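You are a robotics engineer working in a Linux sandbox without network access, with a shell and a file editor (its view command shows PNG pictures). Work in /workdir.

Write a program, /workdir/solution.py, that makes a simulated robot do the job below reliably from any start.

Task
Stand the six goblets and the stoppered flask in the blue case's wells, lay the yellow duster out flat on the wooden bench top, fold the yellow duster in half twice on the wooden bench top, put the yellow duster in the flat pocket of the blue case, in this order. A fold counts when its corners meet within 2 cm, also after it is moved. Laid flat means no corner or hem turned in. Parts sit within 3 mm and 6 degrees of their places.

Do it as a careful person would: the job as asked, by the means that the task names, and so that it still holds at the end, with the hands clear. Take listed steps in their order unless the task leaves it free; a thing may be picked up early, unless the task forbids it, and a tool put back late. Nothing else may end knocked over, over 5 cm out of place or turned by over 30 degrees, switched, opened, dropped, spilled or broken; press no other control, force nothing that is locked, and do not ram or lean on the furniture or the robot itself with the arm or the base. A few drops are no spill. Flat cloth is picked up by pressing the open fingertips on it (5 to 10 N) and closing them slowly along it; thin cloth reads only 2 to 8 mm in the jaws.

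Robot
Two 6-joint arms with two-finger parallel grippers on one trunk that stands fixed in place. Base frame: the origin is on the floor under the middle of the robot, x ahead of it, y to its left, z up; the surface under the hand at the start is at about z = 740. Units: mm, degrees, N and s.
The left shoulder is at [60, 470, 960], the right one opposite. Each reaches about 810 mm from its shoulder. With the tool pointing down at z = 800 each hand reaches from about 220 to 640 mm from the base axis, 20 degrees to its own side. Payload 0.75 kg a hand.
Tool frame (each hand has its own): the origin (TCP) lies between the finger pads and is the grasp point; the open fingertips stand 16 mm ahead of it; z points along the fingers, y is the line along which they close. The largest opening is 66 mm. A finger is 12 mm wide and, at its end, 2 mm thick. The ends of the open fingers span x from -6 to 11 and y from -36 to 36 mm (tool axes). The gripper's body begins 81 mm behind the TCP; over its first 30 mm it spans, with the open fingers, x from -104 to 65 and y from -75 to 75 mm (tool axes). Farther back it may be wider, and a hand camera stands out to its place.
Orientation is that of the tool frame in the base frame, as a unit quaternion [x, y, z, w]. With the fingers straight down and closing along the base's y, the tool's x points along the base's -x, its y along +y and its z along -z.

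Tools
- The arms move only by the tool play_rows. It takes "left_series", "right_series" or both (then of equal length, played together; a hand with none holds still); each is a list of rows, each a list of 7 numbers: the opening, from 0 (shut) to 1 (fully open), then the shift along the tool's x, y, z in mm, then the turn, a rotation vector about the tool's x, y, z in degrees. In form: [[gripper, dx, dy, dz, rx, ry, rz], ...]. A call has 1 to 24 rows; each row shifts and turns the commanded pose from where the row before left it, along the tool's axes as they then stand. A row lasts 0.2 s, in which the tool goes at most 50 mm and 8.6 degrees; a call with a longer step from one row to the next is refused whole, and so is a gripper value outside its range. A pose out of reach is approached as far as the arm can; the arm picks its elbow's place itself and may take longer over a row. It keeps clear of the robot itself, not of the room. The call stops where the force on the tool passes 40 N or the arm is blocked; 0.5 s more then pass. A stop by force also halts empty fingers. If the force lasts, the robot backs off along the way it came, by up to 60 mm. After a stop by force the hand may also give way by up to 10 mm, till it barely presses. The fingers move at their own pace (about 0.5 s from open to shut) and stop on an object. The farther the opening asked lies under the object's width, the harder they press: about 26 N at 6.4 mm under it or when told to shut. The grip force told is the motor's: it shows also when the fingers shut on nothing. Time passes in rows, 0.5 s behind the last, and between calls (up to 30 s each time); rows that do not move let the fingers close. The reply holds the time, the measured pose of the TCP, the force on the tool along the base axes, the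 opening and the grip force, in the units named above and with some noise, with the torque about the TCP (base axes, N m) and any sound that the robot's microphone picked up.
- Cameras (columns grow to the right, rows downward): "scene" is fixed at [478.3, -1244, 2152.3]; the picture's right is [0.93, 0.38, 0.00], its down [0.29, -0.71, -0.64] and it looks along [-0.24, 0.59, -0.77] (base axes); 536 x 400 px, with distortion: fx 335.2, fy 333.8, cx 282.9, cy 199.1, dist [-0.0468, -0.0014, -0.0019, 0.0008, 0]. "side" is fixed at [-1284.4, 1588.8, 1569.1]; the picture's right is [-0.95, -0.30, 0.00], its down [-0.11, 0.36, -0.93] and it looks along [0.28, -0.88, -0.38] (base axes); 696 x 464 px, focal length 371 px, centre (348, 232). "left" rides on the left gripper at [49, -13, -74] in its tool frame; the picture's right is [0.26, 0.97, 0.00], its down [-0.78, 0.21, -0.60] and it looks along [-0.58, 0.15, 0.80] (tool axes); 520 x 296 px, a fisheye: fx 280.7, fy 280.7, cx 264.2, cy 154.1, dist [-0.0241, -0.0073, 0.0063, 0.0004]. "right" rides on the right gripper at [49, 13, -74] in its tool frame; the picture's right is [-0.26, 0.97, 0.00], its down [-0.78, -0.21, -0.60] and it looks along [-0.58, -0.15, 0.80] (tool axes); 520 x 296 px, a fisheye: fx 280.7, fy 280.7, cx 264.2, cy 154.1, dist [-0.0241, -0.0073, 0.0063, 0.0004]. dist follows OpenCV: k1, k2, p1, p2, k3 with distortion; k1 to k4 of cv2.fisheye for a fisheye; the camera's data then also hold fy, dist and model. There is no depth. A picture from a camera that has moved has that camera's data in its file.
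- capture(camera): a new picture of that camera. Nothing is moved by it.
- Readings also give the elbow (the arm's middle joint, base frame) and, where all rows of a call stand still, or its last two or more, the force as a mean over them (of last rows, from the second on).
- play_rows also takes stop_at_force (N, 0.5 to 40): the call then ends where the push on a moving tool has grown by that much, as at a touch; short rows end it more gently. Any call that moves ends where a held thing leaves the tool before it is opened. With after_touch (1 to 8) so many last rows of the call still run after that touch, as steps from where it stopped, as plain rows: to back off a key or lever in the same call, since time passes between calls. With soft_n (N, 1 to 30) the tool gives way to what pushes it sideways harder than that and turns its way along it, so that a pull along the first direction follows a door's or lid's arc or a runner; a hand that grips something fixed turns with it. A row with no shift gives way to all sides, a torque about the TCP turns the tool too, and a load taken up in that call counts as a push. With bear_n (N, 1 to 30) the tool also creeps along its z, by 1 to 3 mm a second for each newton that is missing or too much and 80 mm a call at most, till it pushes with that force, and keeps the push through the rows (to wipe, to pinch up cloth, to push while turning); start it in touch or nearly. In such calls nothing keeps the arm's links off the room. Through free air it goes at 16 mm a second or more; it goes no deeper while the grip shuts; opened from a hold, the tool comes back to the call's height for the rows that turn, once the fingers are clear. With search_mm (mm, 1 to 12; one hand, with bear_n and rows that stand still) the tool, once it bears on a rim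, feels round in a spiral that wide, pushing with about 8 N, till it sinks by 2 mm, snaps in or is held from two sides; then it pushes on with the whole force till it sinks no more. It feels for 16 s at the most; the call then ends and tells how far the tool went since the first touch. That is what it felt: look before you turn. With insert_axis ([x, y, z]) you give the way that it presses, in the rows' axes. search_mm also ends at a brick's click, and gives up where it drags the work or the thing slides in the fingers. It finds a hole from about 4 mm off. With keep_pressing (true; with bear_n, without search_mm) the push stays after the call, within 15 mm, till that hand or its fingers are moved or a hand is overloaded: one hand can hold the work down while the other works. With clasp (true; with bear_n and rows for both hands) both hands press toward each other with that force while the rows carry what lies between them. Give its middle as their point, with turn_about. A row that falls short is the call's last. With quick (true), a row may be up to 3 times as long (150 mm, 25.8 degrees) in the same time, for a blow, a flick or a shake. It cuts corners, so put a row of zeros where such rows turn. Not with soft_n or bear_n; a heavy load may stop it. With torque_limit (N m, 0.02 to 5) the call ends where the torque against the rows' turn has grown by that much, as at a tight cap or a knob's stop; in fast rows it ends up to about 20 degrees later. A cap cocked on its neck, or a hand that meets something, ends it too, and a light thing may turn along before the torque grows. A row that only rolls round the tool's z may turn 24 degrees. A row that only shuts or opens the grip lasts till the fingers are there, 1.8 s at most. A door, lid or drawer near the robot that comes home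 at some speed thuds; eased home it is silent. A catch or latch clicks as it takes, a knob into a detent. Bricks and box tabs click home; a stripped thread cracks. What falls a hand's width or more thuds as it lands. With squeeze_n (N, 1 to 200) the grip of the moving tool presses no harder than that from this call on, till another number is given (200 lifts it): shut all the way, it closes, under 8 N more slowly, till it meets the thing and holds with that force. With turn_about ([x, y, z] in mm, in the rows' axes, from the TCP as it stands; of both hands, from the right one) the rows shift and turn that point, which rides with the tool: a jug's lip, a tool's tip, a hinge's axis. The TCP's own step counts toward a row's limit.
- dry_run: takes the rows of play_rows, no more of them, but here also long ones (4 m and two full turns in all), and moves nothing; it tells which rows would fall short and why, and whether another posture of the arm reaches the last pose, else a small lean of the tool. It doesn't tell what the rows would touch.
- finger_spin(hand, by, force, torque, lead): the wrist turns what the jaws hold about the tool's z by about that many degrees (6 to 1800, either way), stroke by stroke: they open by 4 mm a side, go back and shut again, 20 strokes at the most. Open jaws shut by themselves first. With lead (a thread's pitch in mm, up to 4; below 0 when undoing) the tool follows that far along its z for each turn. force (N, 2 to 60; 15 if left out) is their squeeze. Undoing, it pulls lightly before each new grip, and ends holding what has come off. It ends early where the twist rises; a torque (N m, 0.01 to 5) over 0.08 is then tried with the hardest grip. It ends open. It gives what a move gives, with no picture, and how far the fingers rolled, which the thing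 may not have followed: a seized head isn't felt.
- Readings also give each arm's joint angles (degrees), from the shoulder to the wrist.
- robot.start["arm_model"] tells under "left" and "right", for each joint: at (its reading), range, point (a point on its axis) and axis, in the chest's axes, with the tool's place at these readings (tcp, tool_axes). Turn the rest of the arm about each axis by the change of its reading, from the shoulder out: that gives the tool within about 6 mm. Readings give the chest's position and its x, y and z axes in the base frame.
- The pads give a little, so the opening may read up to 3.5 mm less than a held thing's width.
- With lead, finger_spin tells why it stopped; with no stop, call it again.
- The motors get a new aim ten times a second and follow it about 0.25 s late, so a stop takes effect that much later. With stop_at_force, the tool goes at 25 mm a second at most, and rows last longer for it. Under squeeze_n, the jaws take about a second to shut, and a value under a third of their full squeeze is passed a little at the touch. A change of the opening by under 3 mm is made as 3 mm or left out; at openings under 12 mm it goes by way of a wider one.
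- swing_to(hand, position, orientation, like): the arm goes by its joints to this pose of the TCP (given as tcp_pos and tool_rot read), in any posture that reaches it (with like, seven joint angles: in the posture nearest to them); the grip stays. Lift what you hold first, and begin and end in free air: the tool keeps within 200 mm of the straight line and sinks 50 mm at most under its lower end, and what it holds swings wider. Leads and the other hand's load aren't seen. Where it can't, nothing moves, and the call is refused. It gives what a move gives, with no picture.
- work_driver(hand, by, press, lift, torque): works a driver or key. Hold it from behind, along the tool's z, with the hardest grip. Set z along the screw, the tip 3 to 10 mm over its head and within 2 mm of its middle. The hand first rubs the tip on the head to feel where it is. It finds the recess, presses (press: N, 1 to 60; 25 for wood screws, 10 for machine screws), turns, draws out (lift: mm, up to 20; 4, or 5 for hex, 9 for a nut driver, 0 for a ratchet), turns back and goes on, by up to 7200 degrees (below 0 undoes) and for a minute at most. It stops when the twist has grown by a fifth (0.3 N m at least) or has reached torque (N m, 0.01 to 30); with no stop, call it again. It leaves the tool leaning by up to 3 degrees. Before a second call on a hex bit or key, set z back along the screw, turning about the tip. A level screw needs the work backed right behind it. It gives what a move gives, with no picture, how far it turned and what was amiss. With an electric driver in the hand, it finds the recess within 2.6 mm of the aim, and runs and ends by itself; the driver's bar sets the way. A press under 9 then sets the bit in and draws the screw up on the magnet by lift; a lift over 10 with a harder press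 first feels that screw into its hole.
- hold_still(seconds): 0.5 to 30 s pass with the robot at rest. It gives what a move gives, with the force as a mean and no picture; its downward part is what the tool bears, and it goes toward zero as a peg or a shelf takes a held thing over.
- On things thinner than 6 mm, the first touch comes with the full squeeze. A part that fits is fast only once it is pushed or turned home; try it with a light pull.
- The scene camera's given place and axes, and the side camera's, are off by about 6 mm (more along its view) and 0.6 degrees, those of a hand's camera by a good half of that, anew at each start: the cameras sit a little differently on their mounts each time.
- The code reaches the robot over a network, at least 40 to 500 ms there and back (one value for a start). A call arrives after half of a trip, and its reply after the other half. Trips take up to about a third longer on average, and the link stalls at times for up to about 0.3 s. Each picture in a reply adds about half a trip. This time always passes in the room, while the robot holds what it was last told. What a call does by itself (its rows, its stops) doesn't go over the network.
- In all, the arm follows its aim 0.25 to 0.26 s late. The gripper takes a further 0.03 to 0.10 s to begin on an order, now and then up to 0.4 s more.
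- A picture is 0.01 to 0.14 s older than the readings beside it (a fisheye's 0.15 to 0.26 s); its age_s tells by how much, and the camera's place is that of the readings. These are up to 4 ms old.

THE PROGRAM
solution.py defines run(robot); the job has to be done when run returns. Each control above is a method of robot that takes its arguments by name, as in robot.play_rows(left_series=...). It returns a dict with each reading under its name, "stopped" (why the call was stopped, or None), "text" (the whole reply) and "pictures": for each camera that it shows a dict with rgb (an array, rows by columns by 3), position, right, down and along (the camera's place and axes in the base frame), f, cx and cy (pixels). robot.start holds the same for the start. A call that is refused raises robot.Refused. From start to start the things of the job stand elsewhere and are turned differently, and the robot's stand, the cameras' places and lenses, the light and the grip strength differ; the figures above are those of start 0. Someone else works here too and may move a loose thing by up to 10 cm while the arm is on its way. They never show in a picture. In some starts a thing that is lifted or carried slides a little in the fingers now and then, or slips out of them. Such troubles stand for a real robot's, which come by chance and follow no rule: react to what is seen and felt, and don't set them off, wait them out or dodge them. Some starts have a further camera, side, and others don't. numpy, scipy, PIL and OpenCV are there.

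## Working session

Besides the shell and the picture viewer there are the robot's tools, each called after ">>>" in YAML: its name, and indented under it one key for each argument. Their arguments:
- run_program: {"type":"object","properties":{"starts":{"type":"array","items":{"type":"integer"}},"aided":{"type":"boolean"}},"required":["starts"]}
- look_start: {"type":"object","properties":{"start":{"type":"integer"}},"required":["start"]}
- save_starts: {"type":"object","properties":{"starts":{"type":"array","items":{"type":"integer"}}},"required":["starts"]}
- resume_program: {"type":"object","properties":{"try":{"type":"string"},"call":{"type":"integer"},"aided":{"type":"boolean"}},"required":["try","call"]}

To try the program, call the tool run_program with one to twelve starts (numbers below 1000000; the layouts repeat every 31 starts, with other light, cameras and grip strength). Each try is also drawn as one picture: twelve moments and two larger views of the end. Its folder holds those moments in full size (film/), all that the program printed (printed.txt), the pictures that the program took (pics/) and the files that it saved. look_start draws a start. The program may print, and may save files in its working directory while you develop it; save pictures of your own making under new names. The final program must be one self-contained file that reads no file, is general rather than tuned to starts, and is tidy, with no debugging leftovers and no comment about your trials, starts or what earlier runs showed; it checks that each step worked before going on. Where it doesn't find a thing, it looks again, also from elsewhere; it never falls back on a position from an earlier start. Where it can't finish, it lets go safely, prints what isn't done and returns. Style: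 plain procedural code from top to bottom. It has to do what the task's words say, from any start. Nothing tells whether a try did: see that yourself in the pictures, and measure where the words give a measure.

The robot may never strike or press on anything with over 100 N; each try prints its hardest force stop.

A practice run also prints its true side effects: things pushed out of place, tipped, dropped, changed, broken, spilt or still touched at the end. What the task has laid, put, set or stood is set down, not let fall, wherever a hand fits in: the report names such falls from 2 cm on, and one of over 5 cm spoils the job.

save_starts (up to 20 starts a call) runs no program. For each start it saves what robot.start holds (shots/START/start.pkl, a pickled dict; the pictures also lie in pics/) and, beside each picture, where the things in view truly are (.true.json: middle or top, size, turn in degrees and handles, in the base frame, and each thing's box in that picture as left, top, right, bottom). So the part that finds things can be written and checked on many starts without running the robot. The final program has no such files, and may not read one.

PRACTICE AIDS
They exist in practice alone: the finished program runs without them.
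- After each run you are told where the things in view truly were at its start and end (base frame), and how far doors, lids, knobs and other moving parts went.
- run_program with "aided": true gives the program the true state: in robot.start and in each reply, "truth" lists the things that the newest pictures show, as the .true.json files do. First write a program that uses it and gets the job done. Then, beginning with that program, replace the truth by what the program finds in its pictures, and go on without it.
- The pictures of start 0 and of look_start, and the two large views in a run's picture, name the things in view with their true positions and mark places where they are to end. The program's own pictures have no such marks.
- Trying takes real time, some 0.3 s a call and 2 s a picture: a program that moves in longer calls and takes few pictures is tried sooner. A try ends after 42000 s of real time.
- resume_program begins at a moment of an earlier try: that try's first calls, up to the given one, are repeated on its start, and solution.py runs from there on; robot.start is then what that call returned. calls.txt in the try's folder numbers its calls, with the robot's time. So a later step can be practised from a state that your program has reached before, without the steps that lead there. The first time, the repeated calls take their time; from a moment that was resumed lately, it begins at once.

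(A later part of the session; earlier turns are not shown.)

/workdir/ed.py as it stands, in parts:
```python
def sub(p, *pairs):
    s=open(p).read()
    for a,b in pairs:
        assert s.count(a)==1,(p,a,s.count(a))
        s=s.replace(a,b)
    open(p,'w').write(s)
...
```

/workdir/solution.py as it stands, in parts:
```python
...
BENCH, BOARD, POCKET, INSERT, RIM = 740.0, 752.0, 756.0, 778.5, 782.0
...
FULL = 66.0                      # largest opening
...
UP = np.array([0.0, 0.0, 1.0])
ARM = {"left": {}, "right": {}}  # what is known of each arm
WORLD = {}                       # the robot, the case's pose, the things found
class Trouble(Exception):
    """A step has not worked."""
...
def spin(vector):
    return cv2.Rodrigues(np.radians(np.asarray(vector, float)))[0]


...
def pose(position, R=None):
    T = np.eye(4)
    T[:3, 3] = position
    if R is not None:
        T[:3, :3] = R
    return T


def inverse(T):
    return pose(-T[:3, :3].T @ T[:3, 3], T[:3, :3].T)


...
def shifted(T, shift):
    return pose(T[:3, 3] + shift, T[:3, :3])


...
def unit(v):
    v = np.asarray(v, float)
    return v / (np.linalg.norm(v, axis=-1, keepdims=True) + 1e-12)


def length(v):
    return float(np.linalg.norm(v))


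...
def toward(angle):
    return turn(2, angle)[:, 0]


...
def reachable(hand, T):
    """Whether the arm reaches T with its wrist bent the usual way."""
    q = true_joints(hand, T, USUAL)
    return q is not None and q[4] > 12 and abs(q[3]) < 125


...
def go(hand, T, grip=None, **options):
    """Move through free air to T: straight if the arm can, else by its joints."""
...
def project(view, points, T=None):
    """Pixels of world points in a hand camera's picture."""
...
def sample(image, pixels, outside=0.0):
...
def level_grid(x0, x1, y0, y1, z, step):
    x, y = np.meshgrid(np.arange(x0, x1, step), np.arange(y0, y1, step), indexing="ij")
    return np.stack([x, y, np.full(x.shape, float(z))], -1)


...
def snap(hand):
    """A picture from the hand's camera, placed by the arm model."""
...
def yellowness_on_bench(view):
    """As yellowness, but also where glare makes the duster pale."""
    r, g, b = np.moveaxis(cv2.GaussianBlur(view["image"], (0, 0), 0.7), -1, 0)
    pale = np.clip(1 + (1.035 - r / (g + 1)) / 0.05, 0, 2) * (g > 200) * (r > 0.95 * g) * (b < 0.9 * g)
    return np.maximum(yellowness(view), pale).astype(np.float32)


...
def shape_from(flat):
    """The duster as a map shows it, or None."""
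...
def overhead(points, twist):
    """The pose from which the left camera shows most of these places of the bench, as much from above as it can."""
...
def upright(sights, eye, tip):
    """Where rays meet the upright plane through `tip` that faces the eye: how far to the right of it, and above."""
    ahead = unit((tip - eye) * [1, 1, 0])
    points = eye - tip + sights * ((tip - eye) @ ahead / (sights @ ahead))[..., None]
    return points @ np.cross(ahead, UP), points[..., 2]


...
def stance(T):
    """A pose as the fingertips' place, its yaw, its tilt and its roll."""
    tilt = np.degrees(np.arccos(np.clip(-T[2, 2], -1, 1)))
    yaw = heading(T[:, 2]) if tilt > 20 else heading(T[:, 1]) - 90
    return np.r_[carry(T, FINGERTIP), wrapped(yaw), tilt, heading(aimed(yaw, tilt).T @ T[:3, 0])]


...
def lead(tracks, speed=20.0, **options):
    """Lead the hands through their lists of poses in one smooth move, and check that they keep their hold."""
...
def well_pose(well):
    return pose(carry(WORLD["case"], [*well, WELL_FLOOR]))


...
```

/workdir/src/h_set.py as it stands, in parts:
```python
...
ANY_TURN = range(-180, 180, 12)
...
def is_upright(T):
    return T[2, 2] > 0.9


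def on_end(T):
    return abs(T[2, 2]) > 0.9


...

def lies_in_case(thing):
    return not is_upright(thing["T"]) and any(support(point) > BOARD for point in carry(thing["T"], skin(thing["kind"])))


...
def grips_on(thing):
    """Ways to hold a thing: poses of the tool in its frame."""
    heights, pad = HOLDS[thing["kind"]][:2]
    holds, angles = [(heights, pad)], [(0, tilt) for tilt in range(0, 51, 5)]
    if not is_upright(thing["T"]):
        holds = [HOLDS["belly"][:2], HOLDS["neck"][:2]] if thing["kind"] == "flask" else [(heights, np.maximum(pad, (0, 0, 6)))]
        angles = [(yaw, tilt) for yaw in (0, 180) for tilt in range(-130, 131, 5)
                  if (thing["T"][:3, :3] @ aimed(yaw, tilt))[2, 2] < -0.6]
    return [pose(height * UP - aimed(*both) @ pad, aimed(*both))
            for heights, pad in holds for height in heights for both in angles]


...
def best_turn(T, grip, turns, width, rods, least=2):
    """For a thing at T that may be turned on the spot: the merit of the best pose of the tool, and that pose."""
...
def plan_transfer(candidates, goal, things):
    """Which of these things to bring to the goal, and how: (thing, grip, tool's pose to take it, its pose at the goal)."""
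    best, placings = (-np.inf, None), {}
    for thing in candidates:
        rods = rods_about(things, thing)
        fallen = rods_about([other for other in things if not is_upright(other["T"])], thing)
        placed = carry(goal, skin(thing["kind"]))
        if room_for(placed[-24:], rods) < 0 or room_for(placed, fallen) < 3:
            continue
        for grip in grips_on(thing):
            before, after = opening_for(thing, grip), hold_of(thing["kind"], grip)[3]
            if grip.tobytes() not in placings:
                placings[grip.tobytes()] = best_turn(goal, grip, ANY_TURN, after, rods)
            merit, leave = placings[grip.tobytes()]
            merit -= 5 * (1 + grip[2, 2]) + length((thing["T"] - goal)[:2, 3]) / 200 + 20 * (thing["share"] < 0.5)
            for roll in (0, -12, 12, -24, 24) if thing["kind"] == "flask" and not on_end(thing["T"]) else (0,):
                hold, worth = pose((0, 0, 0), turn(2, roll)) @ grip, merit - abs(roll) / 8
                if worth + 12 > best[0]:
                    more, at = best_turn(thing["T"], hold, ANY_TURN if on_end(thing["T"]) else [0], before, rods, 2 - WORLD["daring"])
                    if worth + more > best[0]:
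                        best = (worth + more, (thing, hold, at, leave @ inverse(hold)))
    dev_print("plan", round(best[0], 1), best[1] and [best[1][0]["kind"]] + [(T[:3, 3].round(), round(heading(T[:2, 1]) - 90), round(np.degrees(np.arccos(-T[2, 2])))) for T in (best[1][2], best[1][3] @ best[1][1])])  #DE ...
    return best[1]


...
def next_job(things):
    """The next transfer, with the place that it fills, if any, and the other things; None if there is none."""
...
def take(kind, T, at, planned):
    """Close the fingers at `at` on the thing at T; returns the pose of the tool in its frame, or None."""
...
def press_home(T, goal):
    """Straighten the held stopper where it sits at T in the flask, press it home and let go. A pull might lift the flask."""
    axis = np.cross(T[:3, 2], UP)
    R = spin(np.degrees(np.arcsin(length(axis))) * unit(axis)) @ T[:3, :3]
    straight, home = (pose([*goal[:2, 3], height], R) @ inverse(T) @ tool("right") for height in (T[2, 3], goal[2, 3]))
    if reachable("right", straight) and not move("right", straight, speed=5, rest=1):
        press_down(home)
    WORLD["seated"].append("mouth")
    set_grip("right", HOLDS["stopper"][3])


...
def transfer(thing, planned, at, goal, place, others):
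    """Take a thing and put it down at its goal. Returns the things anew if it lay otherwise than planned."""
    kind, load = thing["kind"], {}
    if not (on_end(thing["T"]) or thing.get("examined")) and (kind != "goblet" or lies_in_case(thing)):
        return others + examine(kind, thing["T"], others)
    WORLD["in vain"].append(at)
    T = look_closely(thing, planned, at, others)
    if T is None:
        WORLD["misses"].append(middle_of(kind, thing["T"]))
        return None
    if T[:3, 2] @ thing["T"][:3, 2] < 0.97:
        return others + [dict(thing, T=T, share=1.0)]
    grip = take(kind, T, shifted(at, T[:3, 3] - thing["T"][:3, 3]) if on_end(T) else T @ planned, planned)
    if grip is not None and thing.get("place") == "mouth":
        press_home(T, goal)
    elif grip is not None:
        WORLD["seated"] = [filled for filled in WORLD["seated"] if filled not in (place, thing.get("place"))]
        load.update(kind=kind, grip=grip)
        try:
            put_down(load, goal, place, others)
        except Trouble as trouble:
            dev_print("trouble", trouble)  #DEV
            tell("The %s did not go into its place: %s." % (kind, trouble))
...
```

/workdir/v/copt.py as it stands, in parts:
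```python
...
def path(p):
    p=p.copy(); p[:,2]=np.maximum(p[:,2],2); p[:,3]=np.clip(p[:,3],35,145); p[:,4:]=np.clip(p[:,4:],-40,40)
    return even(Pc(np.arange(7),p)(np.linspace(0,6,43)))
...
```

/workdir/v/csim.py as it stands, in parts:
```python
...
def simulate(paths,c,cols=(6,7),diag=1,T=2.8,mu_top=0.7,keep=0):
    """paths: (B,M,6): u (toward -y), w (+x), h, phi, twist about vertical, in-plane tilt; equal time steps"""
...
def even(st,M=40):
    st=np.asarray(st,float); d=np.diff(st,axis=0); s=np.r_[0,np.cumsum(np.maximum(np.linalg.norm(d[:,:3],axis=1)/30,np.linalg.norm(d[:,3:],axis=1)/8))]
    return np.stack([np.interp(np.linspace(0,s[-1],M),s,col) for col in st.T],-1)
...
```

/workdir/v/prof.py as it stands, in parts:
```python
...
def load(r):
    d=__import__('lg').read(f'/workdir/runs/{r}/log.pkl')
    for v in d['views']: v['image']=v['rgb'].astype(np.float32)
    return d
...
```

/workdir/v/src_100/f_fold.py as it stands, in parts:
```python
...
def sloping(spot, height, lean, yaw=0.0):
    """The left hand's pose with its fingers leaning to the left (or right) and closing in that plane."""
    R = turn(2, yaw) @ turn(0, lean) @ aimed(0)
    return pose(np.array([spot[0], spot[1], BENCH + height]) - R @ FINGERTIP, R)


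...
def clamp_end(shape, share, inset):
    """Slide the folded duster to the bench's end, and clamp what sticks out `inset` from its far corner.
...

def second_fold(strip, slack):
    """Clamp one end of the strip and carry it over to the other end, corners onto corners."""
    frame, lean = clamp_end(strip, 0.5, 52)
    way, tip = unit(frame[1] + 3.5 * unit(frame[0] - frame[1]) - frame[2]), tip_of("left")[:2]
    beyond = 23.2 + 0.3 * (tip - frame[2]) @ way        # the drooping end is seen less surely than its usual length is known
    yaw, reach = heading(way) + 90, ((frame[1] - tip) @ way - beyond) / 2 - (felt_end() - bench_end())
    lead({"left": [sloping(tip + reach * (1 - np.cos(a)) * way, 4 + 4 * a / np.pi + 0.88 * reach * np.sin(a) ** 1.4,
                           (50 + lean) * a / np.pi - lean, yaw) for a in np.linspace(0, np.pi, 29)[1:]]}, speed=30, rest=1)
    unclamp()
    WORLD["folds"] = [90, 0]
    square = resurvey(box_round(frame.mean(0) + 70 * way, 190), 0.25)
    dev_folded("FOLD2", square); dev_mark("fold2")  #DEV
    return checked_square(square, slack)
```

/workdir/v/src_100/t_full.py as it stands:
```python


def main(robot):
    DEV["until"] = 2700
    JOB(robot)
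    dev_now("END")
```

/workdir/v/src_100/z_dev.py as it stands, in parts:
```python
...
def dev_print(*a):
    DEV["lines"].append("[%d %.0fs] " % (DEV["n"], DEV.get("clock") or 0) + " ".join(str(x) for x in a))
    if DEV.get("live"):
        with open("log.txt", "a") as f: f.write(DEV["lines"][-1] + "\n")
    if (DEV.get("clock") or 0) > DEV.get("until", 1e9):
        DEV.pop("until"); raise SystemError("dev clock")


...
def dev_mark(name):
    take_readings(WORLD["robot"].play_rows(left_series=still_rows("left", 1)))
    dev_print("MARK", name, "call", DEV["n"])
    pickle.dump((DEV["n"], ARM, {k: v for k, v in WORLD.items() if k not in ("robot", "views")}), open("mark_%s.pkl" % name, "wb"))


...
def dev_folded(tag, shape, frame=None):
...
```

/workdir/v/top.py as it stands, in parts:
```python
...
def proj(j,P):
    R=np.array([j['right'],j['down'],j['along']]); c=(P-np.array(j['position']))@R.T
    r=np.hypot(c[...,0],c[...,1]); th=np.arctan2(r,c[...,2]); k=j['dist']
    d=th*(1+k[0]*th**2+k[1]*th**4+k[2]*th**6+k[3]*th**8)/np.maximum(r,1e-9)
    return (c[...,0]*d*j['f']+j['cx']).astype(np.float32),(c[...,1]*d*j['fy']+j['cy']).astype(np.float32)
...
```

View /workdir/v/o.png

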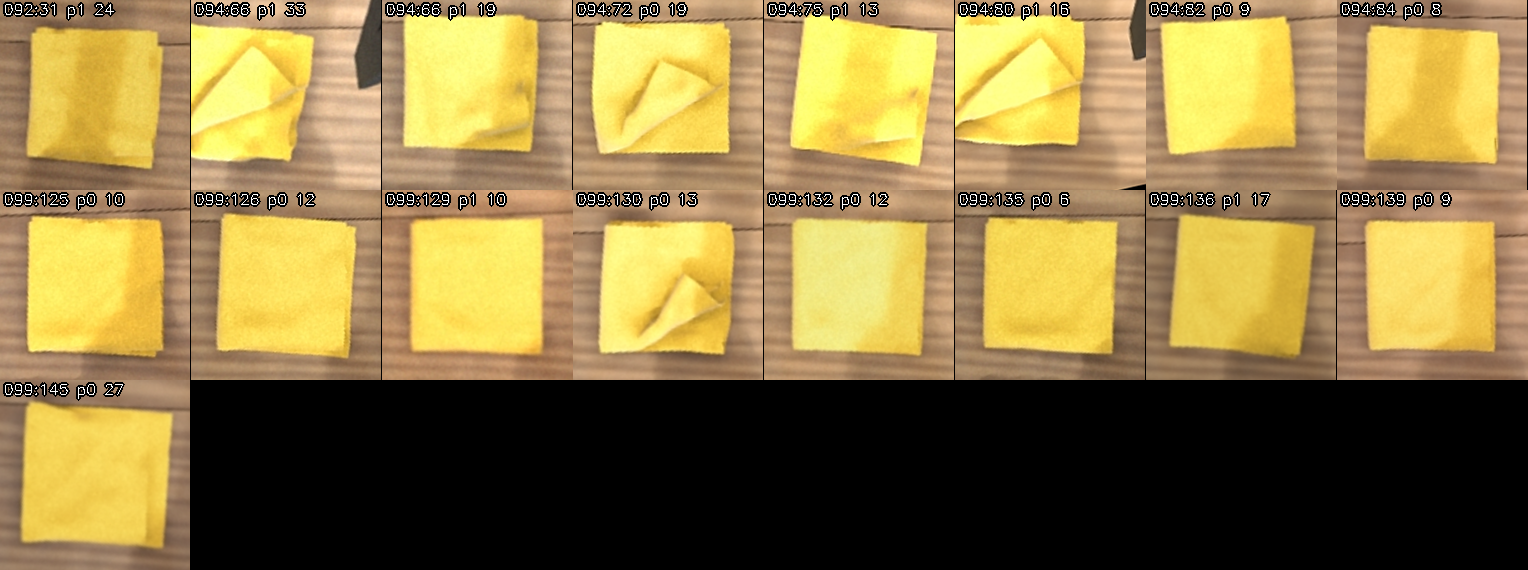

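```bash
cd /workdir && cat > v/flap.py <<'E'
import glob,sys,os,json,pickle,numpy as np,cv2
sys.path[:0]=['/workdir','/workdir/v']
import solution as S; from top import proj; from mont import montage
files=[]
for g in pickle.load(open('v/fold2pics.pkl','rb')): files.append(g)
flap={1,3,5,11}; items=[(g,i in flap) for i,g in enumerate(files)]
for s,ns in {200:(5,3,2),201:(6,3),202:(5,3,2),203:(5,2),204:(5,3,2),205:(5,3),207:(6,3),208:(5,3),209:(6,4),210:(5,3),211:(5,3,2)}.items():
    fs=sorted(glob.glob(f'runs/101_start{s}/pics/*_left.png'),key=lambda f:int(os.path.basename(f).split('_')[0]))
    items+=[(fs[-n],s in (200,202,204,209,211)) for n in ns]
if not os.path.exists('v/flap.pkl'):
    out=[]
    for f,y in items:
        im=cv2.imread(f)[...,::-1].astype(np.float32); j=json.load(open(f[:-3]+'json'))
        grid=S.level_grid(130,820,-260,800,741,1.0); u,v=proj(j,grid)
        sc=cv2.remap(S.yellowness_on_bench(dict(image=im)),u,v,cv2.INTER_LINEAR); sc[:,:450]=0; sc[450:]=0
        sh=S.shape_from(sc); W=cv2.remap(im,u,v,cv2.INTER_LINEAR); c=(sh['middle']-S.MAP_ORIGIN).astype(int)
        pad=lambda a:np.pad(a,[(100,100),(100,100)]+[(0,0)]*(a.ndim-2))[c[0]:c[0]+200,c[1]:c[1]+200]
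        out.append((f,y,pad(W),pad(sh['patch'])))
    pickle.dump(out,open('v/flap.pkl','wb'))
D=pickle.load(open('v/flap.pkl','rb'))
for name,fn in dict(sum=lambda W:np.log(W.sum(2)+20),g=lambda W:np.log(W[...,1]+8),gb=lambda W:np.log(W[...,1:].sum(2)+12),b=lambda W:np.log(W[...,2]+30)).items():
  for s1,s2 in ((1.5,3),(2,4),(2.5,6)):
    R=[]
    for f,y,W,P in D:
        L=fn(W).astype(np.float32); d=np.abs(cv2.GaussianBlur(L,(0,0),s1)-cv2.GaussianBlur(L,(0,0),s2))
        inner=cv2.distanceTransform(P.astype(np.uint8),cv2.DIST_L2,3)>27
        R.append((y,int(1000*np.percentile(d[inner],94))))
    print(name,s1,s2,'no',sorted(r for y,r in R if not y)[-6:],'flap',sorted(r for y,r in R if y)[:7])
E
python3 v/flap.py; sed -n 1,84p src/e_cloth.py; sed -n 105,250p src/e_cloth.py
```

```text
sum 1.5 3 no [7, 8, 8, 8, 9, 12] flap [30, 33, 33, 34, 35, 36, 36]
sum 2 4 no [9, 9, 9, 10, 10, 13] flap [38, 40, 41, 41, 42, 43, 43]
sum 2.5 6 no [15, 15, 16, 16, 19, 20] flap [55, 56, 57, 59, 64, 64, 64]
g 1.5 3 no [8, 8, 8, 9, 10, 11] flap [30, 33, 34, 34, 35, 35, 36]
g 2 4 no [10, 10, 11, 11, 13, 13] flap [40, 40, 41, 43, 44, 44, 44]
g 2.5 6 no [16, 17, 18, 20, 20, 22] flap [57, 59, 61, 62, 63, 67, 68]
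gb 1.5 3 no [11, 12, 12, 12, 12, 15] flap [43, 43, 45, 45, 46, 49, 49]
gb 2 4 no [14, 14, 15, 15, 16, 17] flap [54, 54, 55, 56, 56, 59, 59]
gb 2.5 6 no [23, 23, 24, 25, 27, 29] flap [74, 78, 81, 81, 83, 84, 87]
b 1.5 3 no [16, 16, 17, 17, 17, 21] flap [54, 57, 57, 59, 59, 60, 61]
b 2 4 no [18, 20, 21, 22, 22, 23] flap [65, 70, 71, 71, 71, 73, 74]
b 2.5 6 no [31, 32, 32, 35, 39, 40] flap [94, 98, 99, 103, 104, 105, 106]


# ---------------------------------------------------------------- handling the duster

DUSTER = 278.0                   # length of its sides
PINCH_OPENING = 36.0
POCKET_MIDDLE = np.array([-60.5, 0.0, POCKET])       # in the case's frame
POCKET_SIZE = np.array([181.0, 192.0])


def tip_of(hand):
    return carry(tool(hand), FINGERTIP)


def nearest_yaw(hand, spot, pleat):
    """Of the two yaws that make a pleat along `pleat`, the one that twists the wrist less."""
    ahead = bearing(hand, spot)
    return ahead + wrapped(2 * (pleat - ahead)) / 2


def tool_at(tip, yaw, tilt, roll=0.0):
    R = aimed(yaw, tilt) @ turn(2, roll)
    return pose(np.asarray(tip) - R @ FINGERTIP, R)


def rolled(T, angle):
    return None if T is None else T @ pose((0, 0, 0), turn(2, angle))


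def stance(T):
    """A pose as the fingertips' place, its yaw, its tilt and its roll."""
    tilt = np.degrees(np.arccos(np.clip(-T[2, 2], -1, 1)))
    yaw = heading(T[:, 2]) if tilt > 20 else heading(T[:, 1]) - 90
    return np.r_[carry(T, FINGERTIP), wrapped(yaw), tilt, heading(aimed(yaw, tilt).T @ T[:3, 0])]


def wheel(A, B):
    """Poses from A to B with the fingertips going straight, while yaw, tilt and roll each change evenly."""
    return [tool_at(s[:3], *s[3:]) for s in np.linspace(stance(A), stance(B), 25)[1:]]


def tips_at(hand, spot, height, yaw, tilt=0.0):
    """The pose with the fingertips `height` over a spot of the bench, tilted as far as the reach needs."""
    for t in np.arange(tilt, 91, 2.0):
        T = tool_at((spot[0], spot[1], BENCH + height), yaw, t)
        if reachable(hand, T) and reachable(hand, shifted(T, 8 * toward(bearing(hand, spot)))):
            return T
    return None


def leaning(hand, spot, height, yaw):
    """As tips_at, but leaning away from the shoulder whatever the yaw."""
    ahead = bearing(hand, spot)
    for lean in np.arange(0, 91, 2.0):
        T = tool_at((spot[0], spot[1], BENCH + height), ahead, lean, ahead - yaw)
        if reachable(hand, T) and reachable(hand, shifted(T, 8 * toward(ahead))):
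            return T
    return None


def held_at(hand, spot, height, yaw, tilt=34.0):
    """The pose for holding cloth over a spot: at `height`, or as much higher as the case needs.

    The right hand is tilted by at least `tilt`, which keeps its bracket from the left hand."""
    ahead = bearing(hand, spot)
    if hand == "right":
        slack = np.interp(length(np.asarray(spot) - shoulder(hand)[:2]), (660, 750), (28, 3)) * np.interp(height, (420, 600), (1, 0))
        yaw = np.clip(yaw, ahead - slack, ahead + slack)
    for more in range(0, 150, 5):
        T = tips_at(hand, spot, height + more, yaw, tilt) if hand == "right" else leaning(hand, spot, height + more, yaw)
        if T is not None and clearance(hand, T, 0) > 9:
            return T
    return None


def board_side():
    """How far to the left the board reaches."""
    return float(carry(WORLD["board"], [[-165, 107, 0], [165, 107, 0]])[:, 1].max())


def holds_cloth(hand):
    return ARM[hand]["grip"] == 0 and ARM[hand]["width"] > 0.7


    """Places as they lie from the pocket's middle, along the case's axes."""
    return (points - carry(WORLD["case"], POCKET_MIDDLE)[:2]) @ WORLD["case"][:2, :2]


def pinch_pose(hand, spot, yaw, tilt=0.0):
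    """The pose for a pinch, on the bench or in the pocket, if the arm reaches it and keeps clear there."""
    packed = np.all(np.abs(pocket_places(spot)) < POCKET_SIZE / 2)
    T = tips_at(hand, spot, POCKET + 8 - BENCH if packed else 4, yaw, tilt)
    if T is None or T[2, 2] > -0.7 or clearance(hand, shifted(T, (4 if packed else -4) * UP), PINCH_OPENING) < 7 - WORLD["daring"]:
        return None
    return T


def downward(T, force):
    return dict(bear_n=force, insert_axis=(T[:3, :3].T @ -UP).tolist())


def press_on(hand, T):
    """Set the open fingertips on the cloth and keep them pressing there."""
    far = length(tool(hand)[:2, 3] - T[:2, 3]) > 60
    if (far and go(hand, raised(hand, T, np.clip(tool(hand)[2, 3] - T[2, 3], 60, 170)), grip=PINCH_OPENING)
            or go(hand, raised(hand, T, 40), grip=PINCH_OPENING) or move(hand, T, speed=14)):
        raise Trouble("the way to the duster is not free")
    play({hand: still_rows(hand, 6)}, keep_pressing=True, **downward(T, 6))
    dev_print("pinch", hand, carry(T, FINGERTIP).round(), "yaw", round(yaw_of(hand)), "tilt", round(np.degrees(np.arccos(-T[2, 2]))), "down", gap(tool(hand), T).round(1), ARM[hand]["force"])  #DEV


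def gather(hand, T):
    """Close the pressing fingertips along the cloth and lift a little. Tells whether they hold it."""
    for _ in range(3):
        widths = np.r_[np.arange(ARM[hand]["width"] - 4, 0, -4), 0, 0, 0]
        if not play({hand: [[w / FULL, 0.05 * (-1) ** k, 0, 0, 0, 0, 0] for k, w in enumerate(widths)]}, **downward(T, 6)):
            break
    ARM[hand]["grip"] = 0.0
    move(hand, raised(hand, T, 14), speed=12)
    anchor(hand)
    dev_print(" width", ARM[hand]["width"])  #DEV
    return holds_cloth(hand)


def pinch(hand, T):
    press_on(hand, T)
    return gather(hand, T)


def let_go(hands, rise=70.0):
    for hand in hands:
        ARM[hand]["grip"] = 30.0
    play({hand: still_rows(hand, 2) for hand in hands})
    lead({hand: [raised(hand, tool(hand), rise)] for hand in hands}, speed=18)


def drag(spot, shift, swivel=0.0, opening=56.0, across=False, back=0.0):
    """Press the left fingertips on the cloth and draw it along the bench, turning it by `swivel`, and then `back` from the robot."""
    yaw = nearest_yaw("left", spot, (90 if across else heading(shift)) - swivel / 2)
    T, end = pinch_pose("left", spot, yaw), pinch_pose("left", spot + shift, yaw + swivel)
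    if T is None or end is None:
        return False
    if go("left", raised("left", T, 45), grip=opening) or move("left", T, speed=14):
        raise Trouble("the way to the duster is not free")
    press = downward(T, 3)
    trace("left", [T] * 5 + line(T, end, n=int(min(max(length(shift) / 10, abs(swivel) / 4) + 1, 17))), rest=1, **press)
    dev_print("drag", np.round(spot), np.round(shift), round(swivel), "miss", gap(tool("left"), end).round(1), ARM["left"]["force"])  #DEV
    miss = gap(end, tool("left")) * (1, 1, 0, 0, 0, 1)
    if length(miss[:2]) > 5:
        trace("left", line(tool("left"), nudged(tool("left"), 0.7 * miss), n=3), rest=1, **press)
        dev_print(" then", gap(tool("left"), end).round(1), ARM["left"]["force"])  #DEV
    if back:
        trace("left", line(tool("left"), shifted(tool("left"), (back, 0, 0)), n=int(back / 10) + 1), rest=1, **press)
    move("left", raised("left", tool("left"), 45), speed=16)
    anchor("left")
    return True


def slide(shape, shift, swivel):
    """Shift and turn the flat duster, pulling it where it follows by itself."""
    middle, way = shape["middle"], unit(shift)
    aside = np.clip(107 ** 2 * np.radians(swivel) / max(length(shift), 1), -85, 85) * np.array([way[1], -way[0]])
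    for ahead, share in product((135, 110, 85, 65, 45, 25, 0), (1, 0.6, 0.2)):
        arm = ahead * way + share * aside
        moved = shift + turn(2, swivel)[:2, :2] @ arm - arm
        if (depth_in(shape, middle + arm) > 36 and min(0, moved[0]) + (middle + arm)[0] > BENCH_EDGE + 25
                and drag(middle + arm, moved, swivel)):
            return


def stretch():
    """Draw the left hand outward till the cloth between the hands is taut; returns the span."""
    for _ in range(3):
        before = tip_of("left")
        outward = unit((before - tip_of("right")) * [1, 1, 0])
        play({"left": still_rows("left", 16)}, bear_n=2, insert_axis=(tool("left")[:3, :3].T @ outward).tolist())
        dev_print("stretch", (tip_of("left") - before).round(1), "span", round(length(tip_of("left") - tip_of("right"))), [(ARM[h]["width"], ARM[h]["force"]) for h in ARM])  #DEV
        if length(tip_of("left") - before) < 25:
            break
    span = length(tip_of("left") - tip_of("right"))
    lead({"left": [shifted(tool("left"), -12 * outward)]})
    anchor("left")
    return span


def clamp(hand):
    ARM[hand]["grip"] = 0.0
    play({hand: [[width / FULL, 0, 0, 0, 0, 0, 0] for width in (54, 42, 30, 18, 6, 0, 0) if width < ARM[hand]["width"]]})
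    return holds_cloth(hand)


def free_middle():
    """The middle of the free part of the bench."""
    return np.array([420.0, board_side() + 225])


def point_down(hand):
    """Bring a hand, however its wrist is turned, to its own side of the free bench with the fingers slanting down."""
    spot = (320, board_side() + 30) if hand == "right" else (350, board_side() + 330)
    goal = held_at(hand, spot, 400, -90 * SIDE[hand])
    for _ in range(3):
        anchor(hand)
        if not follow({hand: joint_path(hand, wheel(tool(hand), goal)) or joint_line(hand, true_joints(hand, goal, USUAL))}):
            return


def withdraw(hand):
    """Open a hand wherever it is, and take it up and aside."""
    set_grip(hand, 40 if tip_of(hand)[2] < RIM + 30 else FULL)
    if tool(hand)[2, 2] > 0:
        point_down(hand)
    elif tip_of(hand)[2] < 950:
        go(hand, raised(hand, tool(hand), 960 - tip_of(hand)[2]))
    park(hand)


def put_duster_down():
    """Whichever hand holds the duster lowers it onto the bench; both hands go clear."""
    holder = next((hand for hand in ARM if holds_cloth(hand)), "left")
    withdraw(OTHER[holder])
    x, y, z = tip_of(holder)
    if holds_cloth(holder) and (z > BENCH + 45 or y < board_side() or x < BENCH_EDGE + 30):
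        if z < BENCH + 330:
            go(holder, raised(holder, tool(holder), BENCH + 330 - z))
        point_down(holder)
        stations = {"left": ((360, 250, 360), (420, 240, 200), (520, 220, 40)),
                    "right": ((290, 100, 360), (320, 90, 180), (370, 60, 50))}[holder]
        for x, y, height in stations:
            go(holder, held_at(holder, (x, board_side() + y), height, -75 * SIDE[holder]))
    withdraw(holder)
```

```bash
cd /workdir && cat > v/cfam2.py <<'E'
import sys,pickle; sys.path.insert(0,'/workdir/v')
from csim import *
from itertools import product
from multiprocessing import Pool
def fam(k,up,pw,ph):
    a=np.linspace(0,np.pi,41); t=a/np.pi
    return even(np.stack([117*(1-np.cos(a)),0*a,2+4*t+k*117*np.abs(np.sin(a))**np.where(t<.5,up,pw),40+100*np.minimum(t*ph,1),0*a,0*a],-1))
cs=[11,12,13,14,15,16,17,18,20,23,27,32]; keys=list(product((.78,.88,.98),(1,1.4,2.2),(1.4,1.9,2.4),(1,1.6)))
def job(a):
    diag,T=a; return simulate(np.array([fam(*key) for key in keys for c in cs]),cs*len(keys),cols=(5,6),diag=diag,T=T)
if __name__=='__main__':
    rows=[]
    for T in (2.5,5.6):
        A,B=Pool(2).map(job,[(1,T),(-1,T)])
        for i,key in enumerate(keys):
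            sl=slice(12*i,12*i+12); e=[np.linalg.norm(R[n][sl,:2],axis=1) for R in (A,B) for n in ('near','far')]
            rows.append((sum((x>13).sum() for x in e),(T,)+key,e,A['far'][sl][-3:,:2].mean(0).round(1)))
    rows.sort(key=lambda r:r[0])
    for r in rows[:14]+[r for r in rows if r[1][1:3]==(.88,1.4) and r[1][4]==1]: print(r[0],r[1],' '.join(''.join('.' if v<7 else 'o' if v<13 else 'x' if v<45 else 'X' for v in x) for x in r[2]),r[3])
E
time python3 v/cfam2.py; grep -n "def found_in_mouth" -A24 src/g_set_see.py | cut -d- -f2-; grep -n "def refind_case" -A22 src/b_see.py | cut -d- -f2-;  grep -n "def follow_case" -A16 src/b_see.py | cut -d- -f2-; grep -h "^def level_grid" -A5 src/*.py;  grep -h "^def sample" -A6 src/*.py; grep -h "^def park" -A10 src/*.py; grep -h "^def viewing_pose" -A10 src/*.py; sed -n 128,150p src/z_dev.py; grep -n "2700\|def dev_budget" -A2 src/z_dev.py src/t_full.py
```

```text
8 (2.5, 0.98, 2.2, 1.9, 1) XXXxx....... o........... .o.......... xxx......... [-1.4 -0.1]
9 (2.5, 0.88, 1, 2.4, 1) XXXXX....... ............ ............ xxxX........ [-0.7 -0.7]
9 (2.5, 0.98, 2.2, 2.4, 1) XXXXxX...... .o.......... ............ .xxX........ [-1.  -0.3]
10 (2.5, 0.78, 1, 1.9, 1.6) XXx..X.x.... x........... xxx......... x........... [-1.  -0.5]
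10 (2.5, 0.78, 2.2, 1.4, 1.6) XXXx........ xx.......... xox......... X.x......... [-1.5 -0.5]
10 (2.5, 0.88, 2.2, 1.9, 1) XXXXXX...... oo.......... ............ xxxx........ [-1.4 -0.2]
10 (2.5, 0.88, 2.2, 2.4, 1) XXXXXX...... o........... ............ XxxX........ [-0.9 -0.4]
11 (2.5, 0.78, 1, 1.4, 1) XXXXXx...... o........... o........... xxxxx....... [-1.5 -0.5]
11 (2.5, 0.78, 1.4, 1.4, 1.6) XXXx........ xo.......... xxx......... Xxx......... [-1.5 -0.5]
11 (2.5, 0.88, 1.4, 1.9, 1) XXXXXX...... x........... ............ xxx.x....... [-1.3 -0.2]
11 (2.5, 0.88, 1.4, 2.4, 1) XXXXXX..X... ............ ............ xxxX........ [-0.9 -0.4]
11 (2.5, 0.98, 1.4, 2.4, 1) XXXXx....... .x.......... ..o......... xxxXx....... [-0.8 -0.5]
11 (5.6, 0.78, 1, 1.9, 1) XXXXXX...... xx.......... ............ XxX......... [-1.  -0.3]
11 (5.6, 0.98, 2.2, 2.4, 1) XXXXxX...... oo.......... .ox......... Xxxx........ [-0.9 -0.4]
11 (2.5, 0.88, 1.4, 1.9, 1) XXXXXX...... x........... ............ xxx.x....... [-1.3 -0.2]
11 (2.5, 0.88, 1.4, 2.4, 1) XXXXXX..X... ............ ............ xxxX........ [-0.9 -0.4]
12 (2.5, 0.88, 1.4, 1.4, 1) XXXXX....... ............ xxo......... xxxxx....... [-1.6 -0.1]
13 (5.6, 0.88, 1.4, 1.9, 1) XXXXXX...... ox.......... oxoo........ xxxxx....... [-1.3 -0.1]
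15 (5.6, 0.88, 1.4, 1.4, 1) XXXXx....... oo.......... xxxx........ xxxxxx...... [-1.4 -0.3]
17 (5.6, 0.88, 1.4, 2.4, 1) XXXXXX.Xx... o......xx... ....x....... Xxx.xXX..... [-0.8 -0.4]
373:def found_in_mouth(views, flask):
    """As found_at, for the stopper in close pictures, which also show whether it is cocked, high or upside down."""
    for view in views:
        seen, share = fit_thing([view], "flask", flask, (3, 3, 3, 0.5, 0.5, 0.5), 6.0)
        dev_print("  flask", gap(seen, flask).round(1), round(share, 2))  #DEV
        if share > 0.3:
            view["T"] = flask @ inverse(seen) @ view["T"]
    leave_out(views, [dict(kind="flask", T=shifted(flask, -3 * UP))])
    guesses = [pose(height * UP) for height in (0, 3, 6)]
    guesses += [pose(lean / 4 * UP - lean / 12 * toward(side), spin(lean * toward(side + 90)))
                for lean in (11, 24) for side in range(0, 360, 45)]
    fits = [fit_thing(views, "stopper", flask @ PLUGGED @ guess @ way_up, (2, 2, 2, 6, 6, 1), 3.0)
            for guess in guesses for way_up in (np.eye(4), END_FOR_END)]
    T, share = max(fits, key=lambda fit: fit[1] + 0.03 * fit[0][2, 2])
    off = middle_of("stopper", T) - middle_of("stopper", flask @ PLUGGED)
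    dev_print("PLUG", off.round(1), round(share, 2), [round(max(fit[1] for fit in fits[k::2]), 2) for k in (0, 1)], round(np.degrees(np.arccos(T[2, 2]))), [(t["centre"], t["tilt"]) for t in dev_truth("flask stopper")])  #DEV
    for view in views: view["things"] = [dict(kind="stopper", T=T), dict(kind="flask", T=flask)]  #DEV
    slack = 1 + 0.25 * WORLD["seated"].count("mouth")
    home = off[2] < 1.6 * slack and length(off[:2]) < 1.8 * slack and T[2, 2] > np.cos(np.radians(4.5 * slack))
    return [dict(kind="stopper", T=T, share=1.0, place="mouth", home=home, examined=True)] * (share > 0.3)


def missing_from(things):
    kinds = [thing["kind"] for thing in things]
    return ["goblet"] * (6 - kinds.count("goblet")) + [kind for kind in ("flask", "stopper") if kind not in kinds]
270:def refind_case(view):
    """As follow_case, after a time in which the case may have been moved far."""
    if follow_case(view, 2.0) < 40:
        known, seen = WORLD["case"], match_case(view)
        WORLD["case"] = known if seen is None else seen
        if follow_case(view, 6.0) < 40:
            WORLD["case"] = known


def viewing_pose(hand, target, yaw, tilt, distance):
    """The tool's pose that shows `target` in the open upper middle of its camera's picture."""
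    R = aimed(yaw, tilt)
    sight = R @ unit([-0.40, 0.10 * SIDE[hand], 0.91])
    return pose(np.asarray(target) - distance * sight - R @ ARM[hand]["mount"][:3, 3], R)


def park(hand):
    go(hand, pose([300, 430 * SIDE[hand], 1010], aimed(0)))


def recentre():
    """Move the case, and all seen by it, till the arms stand as nearly as they can where they are told."""
    hands, weights = [hand for hand in ARM if ARM[hand]["sightings"]], np.array([1, 1, 2.5])
254:def follow_case(view, spread):
    """Correct a picture's pose by the case, which may have shifted by about `spread`; returns the edges that fit."""
    C, case = view["T"], WORLD["case"]
    J = np.eye(6)[:, [0, 1, 5]]
    J[:3, 2] = np.radians(np.cross(UP, C[:3, 3] - case[:3, 3]))
    free = np.diag([1, 1, 0.05]) * spread ** 2
    doubt = POSE_NOISE + J @ free @ J.T
    T, _, fits = track_case(view, C, doubt)
    if fits >= 25:
        x, y, yaw = -free @ J.T @ np.linalg.solve(doubt, gap(T, C))
        WORLD["case"] = nudged(case, np.array([x, y, 0, 0, 0, yaw]))
        view["T"] = WORLD["case"] @ inverse(case) @ T
    dev_print("case", view.get("id"), "fits", fits, "moved", gap(WORLD["case"], WORLD["board"])[[0, 1, 5]].round(1), "camera", gap(view["T"], C).round(1)); view["case"] = WORLD["case"]  #DEV
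    return fits


def refind_case(view):
def level_grid(x0, x1, y0, y1, z, step):
    x, y = np.meshgrid(np.arange(x0, x1, step), np.arange(y0, y1, step), indexing="ij")
    return np.stack([x, y, np.full(x.shape, float(z))], -1)


def chroma(colour):
def sample(image, pixels, outside=0.0):
    flat = np.asarray(pixels, np.float32).reshape(-1, 2)
    count = len(flat)
    grid = np.resize(flat, (count // 1024 + 1, 1024, 2))
    got = cv2.remap(image, grid[..., 0], grid[..., 1], cv2.INTER_LINEAR,
                    borderMode=cv2.BORDER_CONSTANT, borderValue=(outside,) * 4)
    return got.reshape(-1, *image.shape[2:])[:count].reshape(*np.shape(pixels)[:-1], *image.shape[2:])
def park(hand):
    go(hand, pose([300, 430 * SIDE[hand], 1010], aimed(0)))


def recentre():
    """Move the case, and all seen by it, till the arms stand as nearly as they can where they are told."""
    hands, weights = [hand for hand in ARM if ARM[hand]["sightings"]], np.array([1, 1, 2.5])
    slopes = [np.c_[np.eye(3)[:, :2], np.radians(np.cross(UP, shoulder(hand))) + UP] for hand in hands]
    for _ in range(12):
        offs = [ARM[hand]["errors"][[0, 1, 5]] - SIDE[hand] * ARM[hand]["errors"][6] * UP for hand in hands]
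        motion = np.linalg.lstsq(np.vstack(weights[:, None] * slopes), np.ravel(weights * offs), rcond=None)[0]
def viewing_pose(hand, target, yaw, tilt, distance):
    """The tool's pose that shows `target` in the open upper middle of its camera's picture."""
    R = aimed(yaw, tilt)
    sight = R @ unit([-0.40, 0.10 * SIDE[hand], 0.91])
    return pose(np.asarray(target) - distance * sight - R @ ARM[hand]["mount"][:3, 3], R)


def park(hand):
    go(hand, pose([300, 430 * SIDE[hand], 1010], aimed(0)))


def run(robot):
    t = time.time(); DEV["live"] = True
    try:
        main(Spy(robot))
    except Exception:
        dev_print(" | ".join(l.strip() for l in traceback.format_exc().splitlines() if "File" in l or ":" in l[:25])[-330:]); print(traceback.format_exc()[-80:])
    dev_print("real time", round(time.time() - t), "MB", resource.getrusage(0).ru_maxrss // 1000, "cpu", round(time.process_time()))
    dev_save()


def dev_draw(shape, flat, views, truth=None, centre=None):
    c = np.rint(centre if centre is not None else (shape["middle"] if shape else np.array([450, 250])))
    G = level_grid(c[0] - 200, c[0] + 200, c[1] - 200, c[1] + 200, BENCH + 1, 1.0)[::-1, ::-1]
    im = np.zeros((400, 400, 3), np.float32); done = np.zeros((400, 400), bool)
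    for v in views:
        px = project(v, G); ok = sample((~ARM[v["hand"]]["fingers"]).astype(np.float32), px) > 0.99
        im[ok & ~done] = sample(v["image"], px)[ok & ~done]; done |= ok
    im = im.astype(np.uint8).copy()
    P = lambda p: (int(round(c[1] + 199 - p[1])), int(round(c[0] + 199 - p[0])))
    if shape:
        for p, d in zip(shape["outline"][::3], shape["doubtful"][::3]): cv2.circle(im, P(p), 0, (255, 0, 0) if d else (0, 0, 255), -1)
    if truth is not None:
        for i, p in enumerate(truth):
src/z_dev.py:190:def dev_budget():
src/z_dev.py-191-    DEV["mishaps"] = DEV.get("mishaps", 0) + 1
src/z_dev.py-192-    if DEV["mishaps"] > DEV.get("budget", 99): raise SystemError("dev budget")
--
src/t_full.py:4:    DEV["until"] = 2700
src/t_full.py-5-    JOB(robot)
src/t_full.py-6-    dev_now("END")
real	0m43.736s
user	1m20.778s
sys	0m0.428s
```

```bash
cd /workdir && cp -r src v/src_101 && python3 - <<'E'
from ed import sub
sub('src/f_fold.py', ('''def second_fold(strip, slack):
    """Clamp one end of the strip and carry it over to the other end, corners onto corners."""
    frame, lean = clamp_end(strip, 0.5, 52)
''','''def check_top(square):
    """A corner of the upper half that has flopped over leaves the outline whole, but shows in the shading."""
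    go("left", overhead(square["outline"][::20], 135), grip=FULL, rest=2)
    view, (x, y) = snap("left"), square["middle"]
    grid = level_grid(x - 46, x + 47, y - 46, y + 47, BENCH + 1, 1.0)
    light = np.where(ARM["left"]["fingers"], np.nan, np.log(view["image"][..., 1] + 8)).astype(np.float32)
    light = sample(light, project(view, grid), np.nan)
    edges = np.abs(cv2.GaussianBlur(light, (0, 0), 2) - cv2.GaussianBlur(light, (0, 0), 4)) > 0.024
    dev_print("TOP edges", round(edges.mean(), 3), edges[:46, :20].sum(), edges[46:, :20].sum(), "inset", WORLD["clamp inset"]); view["tag"] = "top"  #DEV
    if edges.mean() > 0.06:
        # Next time the clamp is to be nearer to that corner.
        WORLD["clamp inset"] = np.clip(WORLD["clamp inset"] + 6 * np.sign(edges[:46, :20].sum() - edges[46:, :20].sum()), 50, 74)
        raise Trouble("a corner has flopped over in the second fold")


def second_fold(strip, slack):
    """Clamp one end of the strip and carry it over to the other end, corners onto corners."""
    frame, lean = clamp_end(strip, 0.5, WORLD.setdefault("clamp inset", 62))
'''),
('''    lead({"left": [sloping(tip + reach * (1 - np.cos(a)) * way, 4 + 4 * a / np.pi + 0.88 * reach * np.sin(a) ** 1.4,
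                           (50 + lean) * a / np.pi - lean, yaw) for a in np.linspace(0, np.pi, 29)[1:]]}, speed=30, rest=1)
''','''    lead({"left": [sloping(tip + reach * (1 - np.cos(k * np.pi)) * way, 4 + 4 * k + 0.88 * reach * np.sin(k * np.pi) ** (0.9 + 1.5 * k),
                           (50 + lean) * k - lean, yaw) for k in np.linspace(0, 1, 29)[1:]]}, speed=30, rest=1)
'''),
('''    dev_folded("FOLD2", square); dev_mark("fold2")  #DEV
''','''    dev_folded("FOLD2", square); dev_mark("fold2")  #DEV
    check_top(square)
'''))
sub('src/h_set.py', ('''def lies_in_case(thing):''','''def uprighting(T):
    """The shortest turn that sets a leaning thing upright."""
    axis = np.cross(T[:3, 2], UP)
    return spin(np.degrees(np.arcsin(length(axis))) * unit(axis))


def lies_in_case(thing):'''),
('''    if not is_upright(thing["T"]):
        holds = [''','''    if not is_upright(thing["T"]) and thing.get("place") != "mouth":
        holds = ['''),
('''                    more, at = best_turn(thing["T"], hold, ANY_TURN if on_end(thing["T"]) else [0], before, rods, 2 - WORLD["daring"])
''','''                    T, turns = thing["T"], ANY_TURN if on_end(thing["T"]) else [0]
                    if thing.get("place") == "mouth":        # it is only set upright, not turned
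                        T, turns = pose(T[:3, 3], uprighting(T).T @ (leave @ inverse(hold))[:3, :3]), (0, -8, 8)
                    more, at = best_turn(T, hold, turns, before, rods, 2 - WORLD["daring"])
'''),
('''    grip = take(kind, T, shifted(at, T[:3, 3] - thing["T"][:3, 3]) if on_end(T) else T @ planned, planned)
    if grip is not None and thing.get("place") == "mouth":
''','''    grip = take(kind, T, shifted(at, T[:3, 3] - thing["T"][:3, 3]) if on_end(T) or in_mouth else T @ planned, planned)
    if grip is not None and in_mouth:
'''),
('''    kind, load = thing["kind"], {}
''','''    kind, load, in_mouth = thing["kind"], {}, thing.get("place") == "mouth"
'''),
('''    axis = np.cross(T[:3, 2], UP)
    R = spin(np.degrees(np.arcsin(length(axis))) * unit(axis)) @ T[:3, :3]
''','''    R = uprighting(T) @ T[:3, :3]
'''))
E
cat > v/cock.py <<'E'
import sys,pickle,numpy as np,importlib.util,glob
for f in ('v/final_101.py','solution.py'):
    sp=importlib.util.spec_from_file_location('S',f); S=importlib.util.module_from_spec(sp); sp.loader.exec_module(S)
    for run in ('099_start125','099_start126','099_start132'):
        n,arm,world=pickle.load(open(sorted(glob.glob(f'runs/{run}/mark_set*.pkl'))[-1],'rb'))
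        for h in S.ARM: S.ARM[h].update(arm[h])
        S.WORLD.update(world); S.WORLD['in vain']=[]; out=[]
        for lean,side in [(0,0),(20,38),(20,128),(20,218),(20,308),(30,38),(30,218)]:
            things=[dict(kind=k,T=S.well_pose(w),place=w,home=True,share=1.) for k,w in S.PLACES]
            fl=S.well_pose(S.FLASK_WELL)
            things.append(dict(kind='stopper',T=S.pose((fl@S.PLUGGED)[:3,3]+5*S.UP,S.spin(lean*S.toward(side+90))),place='mouth',home=False,examined=True,share=1.))
            job=S.next_job(things)
            if not job: out.append('none'); continue
            th,hold,at,goal,place,_=job; T=th['T']; ax=np.cross(T[:3,2],S.UP); R=S.spin(np.degrees(np.arcsin(S.length(ax)))*S.unit(ax))@T[:3,:3]
            st=S.pose([*goal[:2,3],T[2,3]],R)@S.inverse(T)@at
            out.append('%s:%s tilt %d>%d'%(place,S.reachable('right',st),S.stance(at)[4],S.stance(st)[4]))
        print(f[:5],round(world['case'][1,3]),out)
E
python3 final.py && time python3 v/cock.py
```

```text
unused: ['gripper_body']
twice: set()
  3094  20738 151614 solution.py
0
v/fin -63 ['mouth:True tilt 25>25', 'mouth:True tilt 25>44', 'mouth:True tilt 28>24', 'mouth:False tilt 39>25', 'mouth:True tilt 27>24', 'mouth:False tilt 25>54', 'None:True tilt 30>0']
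v/fin -19 ['mouth:True tilt 34>34', 'none', 'mouth:True tilt 36>34', 'mouth:False tilt 45>35', 'mouth:True tilt 35>34', 'mouth:False tilt 35>64', 'None:True tilt 30>0']
v/fin -67 ['mouth:True tilt 25>25', 'mouth:True tilt 25>44', 'mouth:True tilt 28>24', 'mouth:True tilt 38>20', 'mouth:True tilt 27>24', 'mouth:False tilt 25>54', 'None:True tilt 30>0']
solut -63 ['mouth:True tilt 25>25', 'mouth:True tilt 25>45', 'mouth:True tilt 29>24', 'mouth:True tilt 44>24', 'mouth:True tilt 28>24', 'none', 'mouth:True tilt 73>46']
solut -19 ['mouth:True tilt 34>34', 'none', 'mouth:True tilt 37>34', 'mouth:True tilt 49>29', 'mouth:True tilt 36>34', 'none', 'mouth:True tilt 74>46']
solut -67 ['mouth:True tilt 25>25', 'mouth:True tilt 26>45', 'mouth:True tilt 29>24', 'mouth:True tilt 39>20', 'mouth:True tilt 28>24', 'none', 'mouth:True tilt 49>20']
real	0m42.368s
user	0m40.627s
sys	0m0.062s
```

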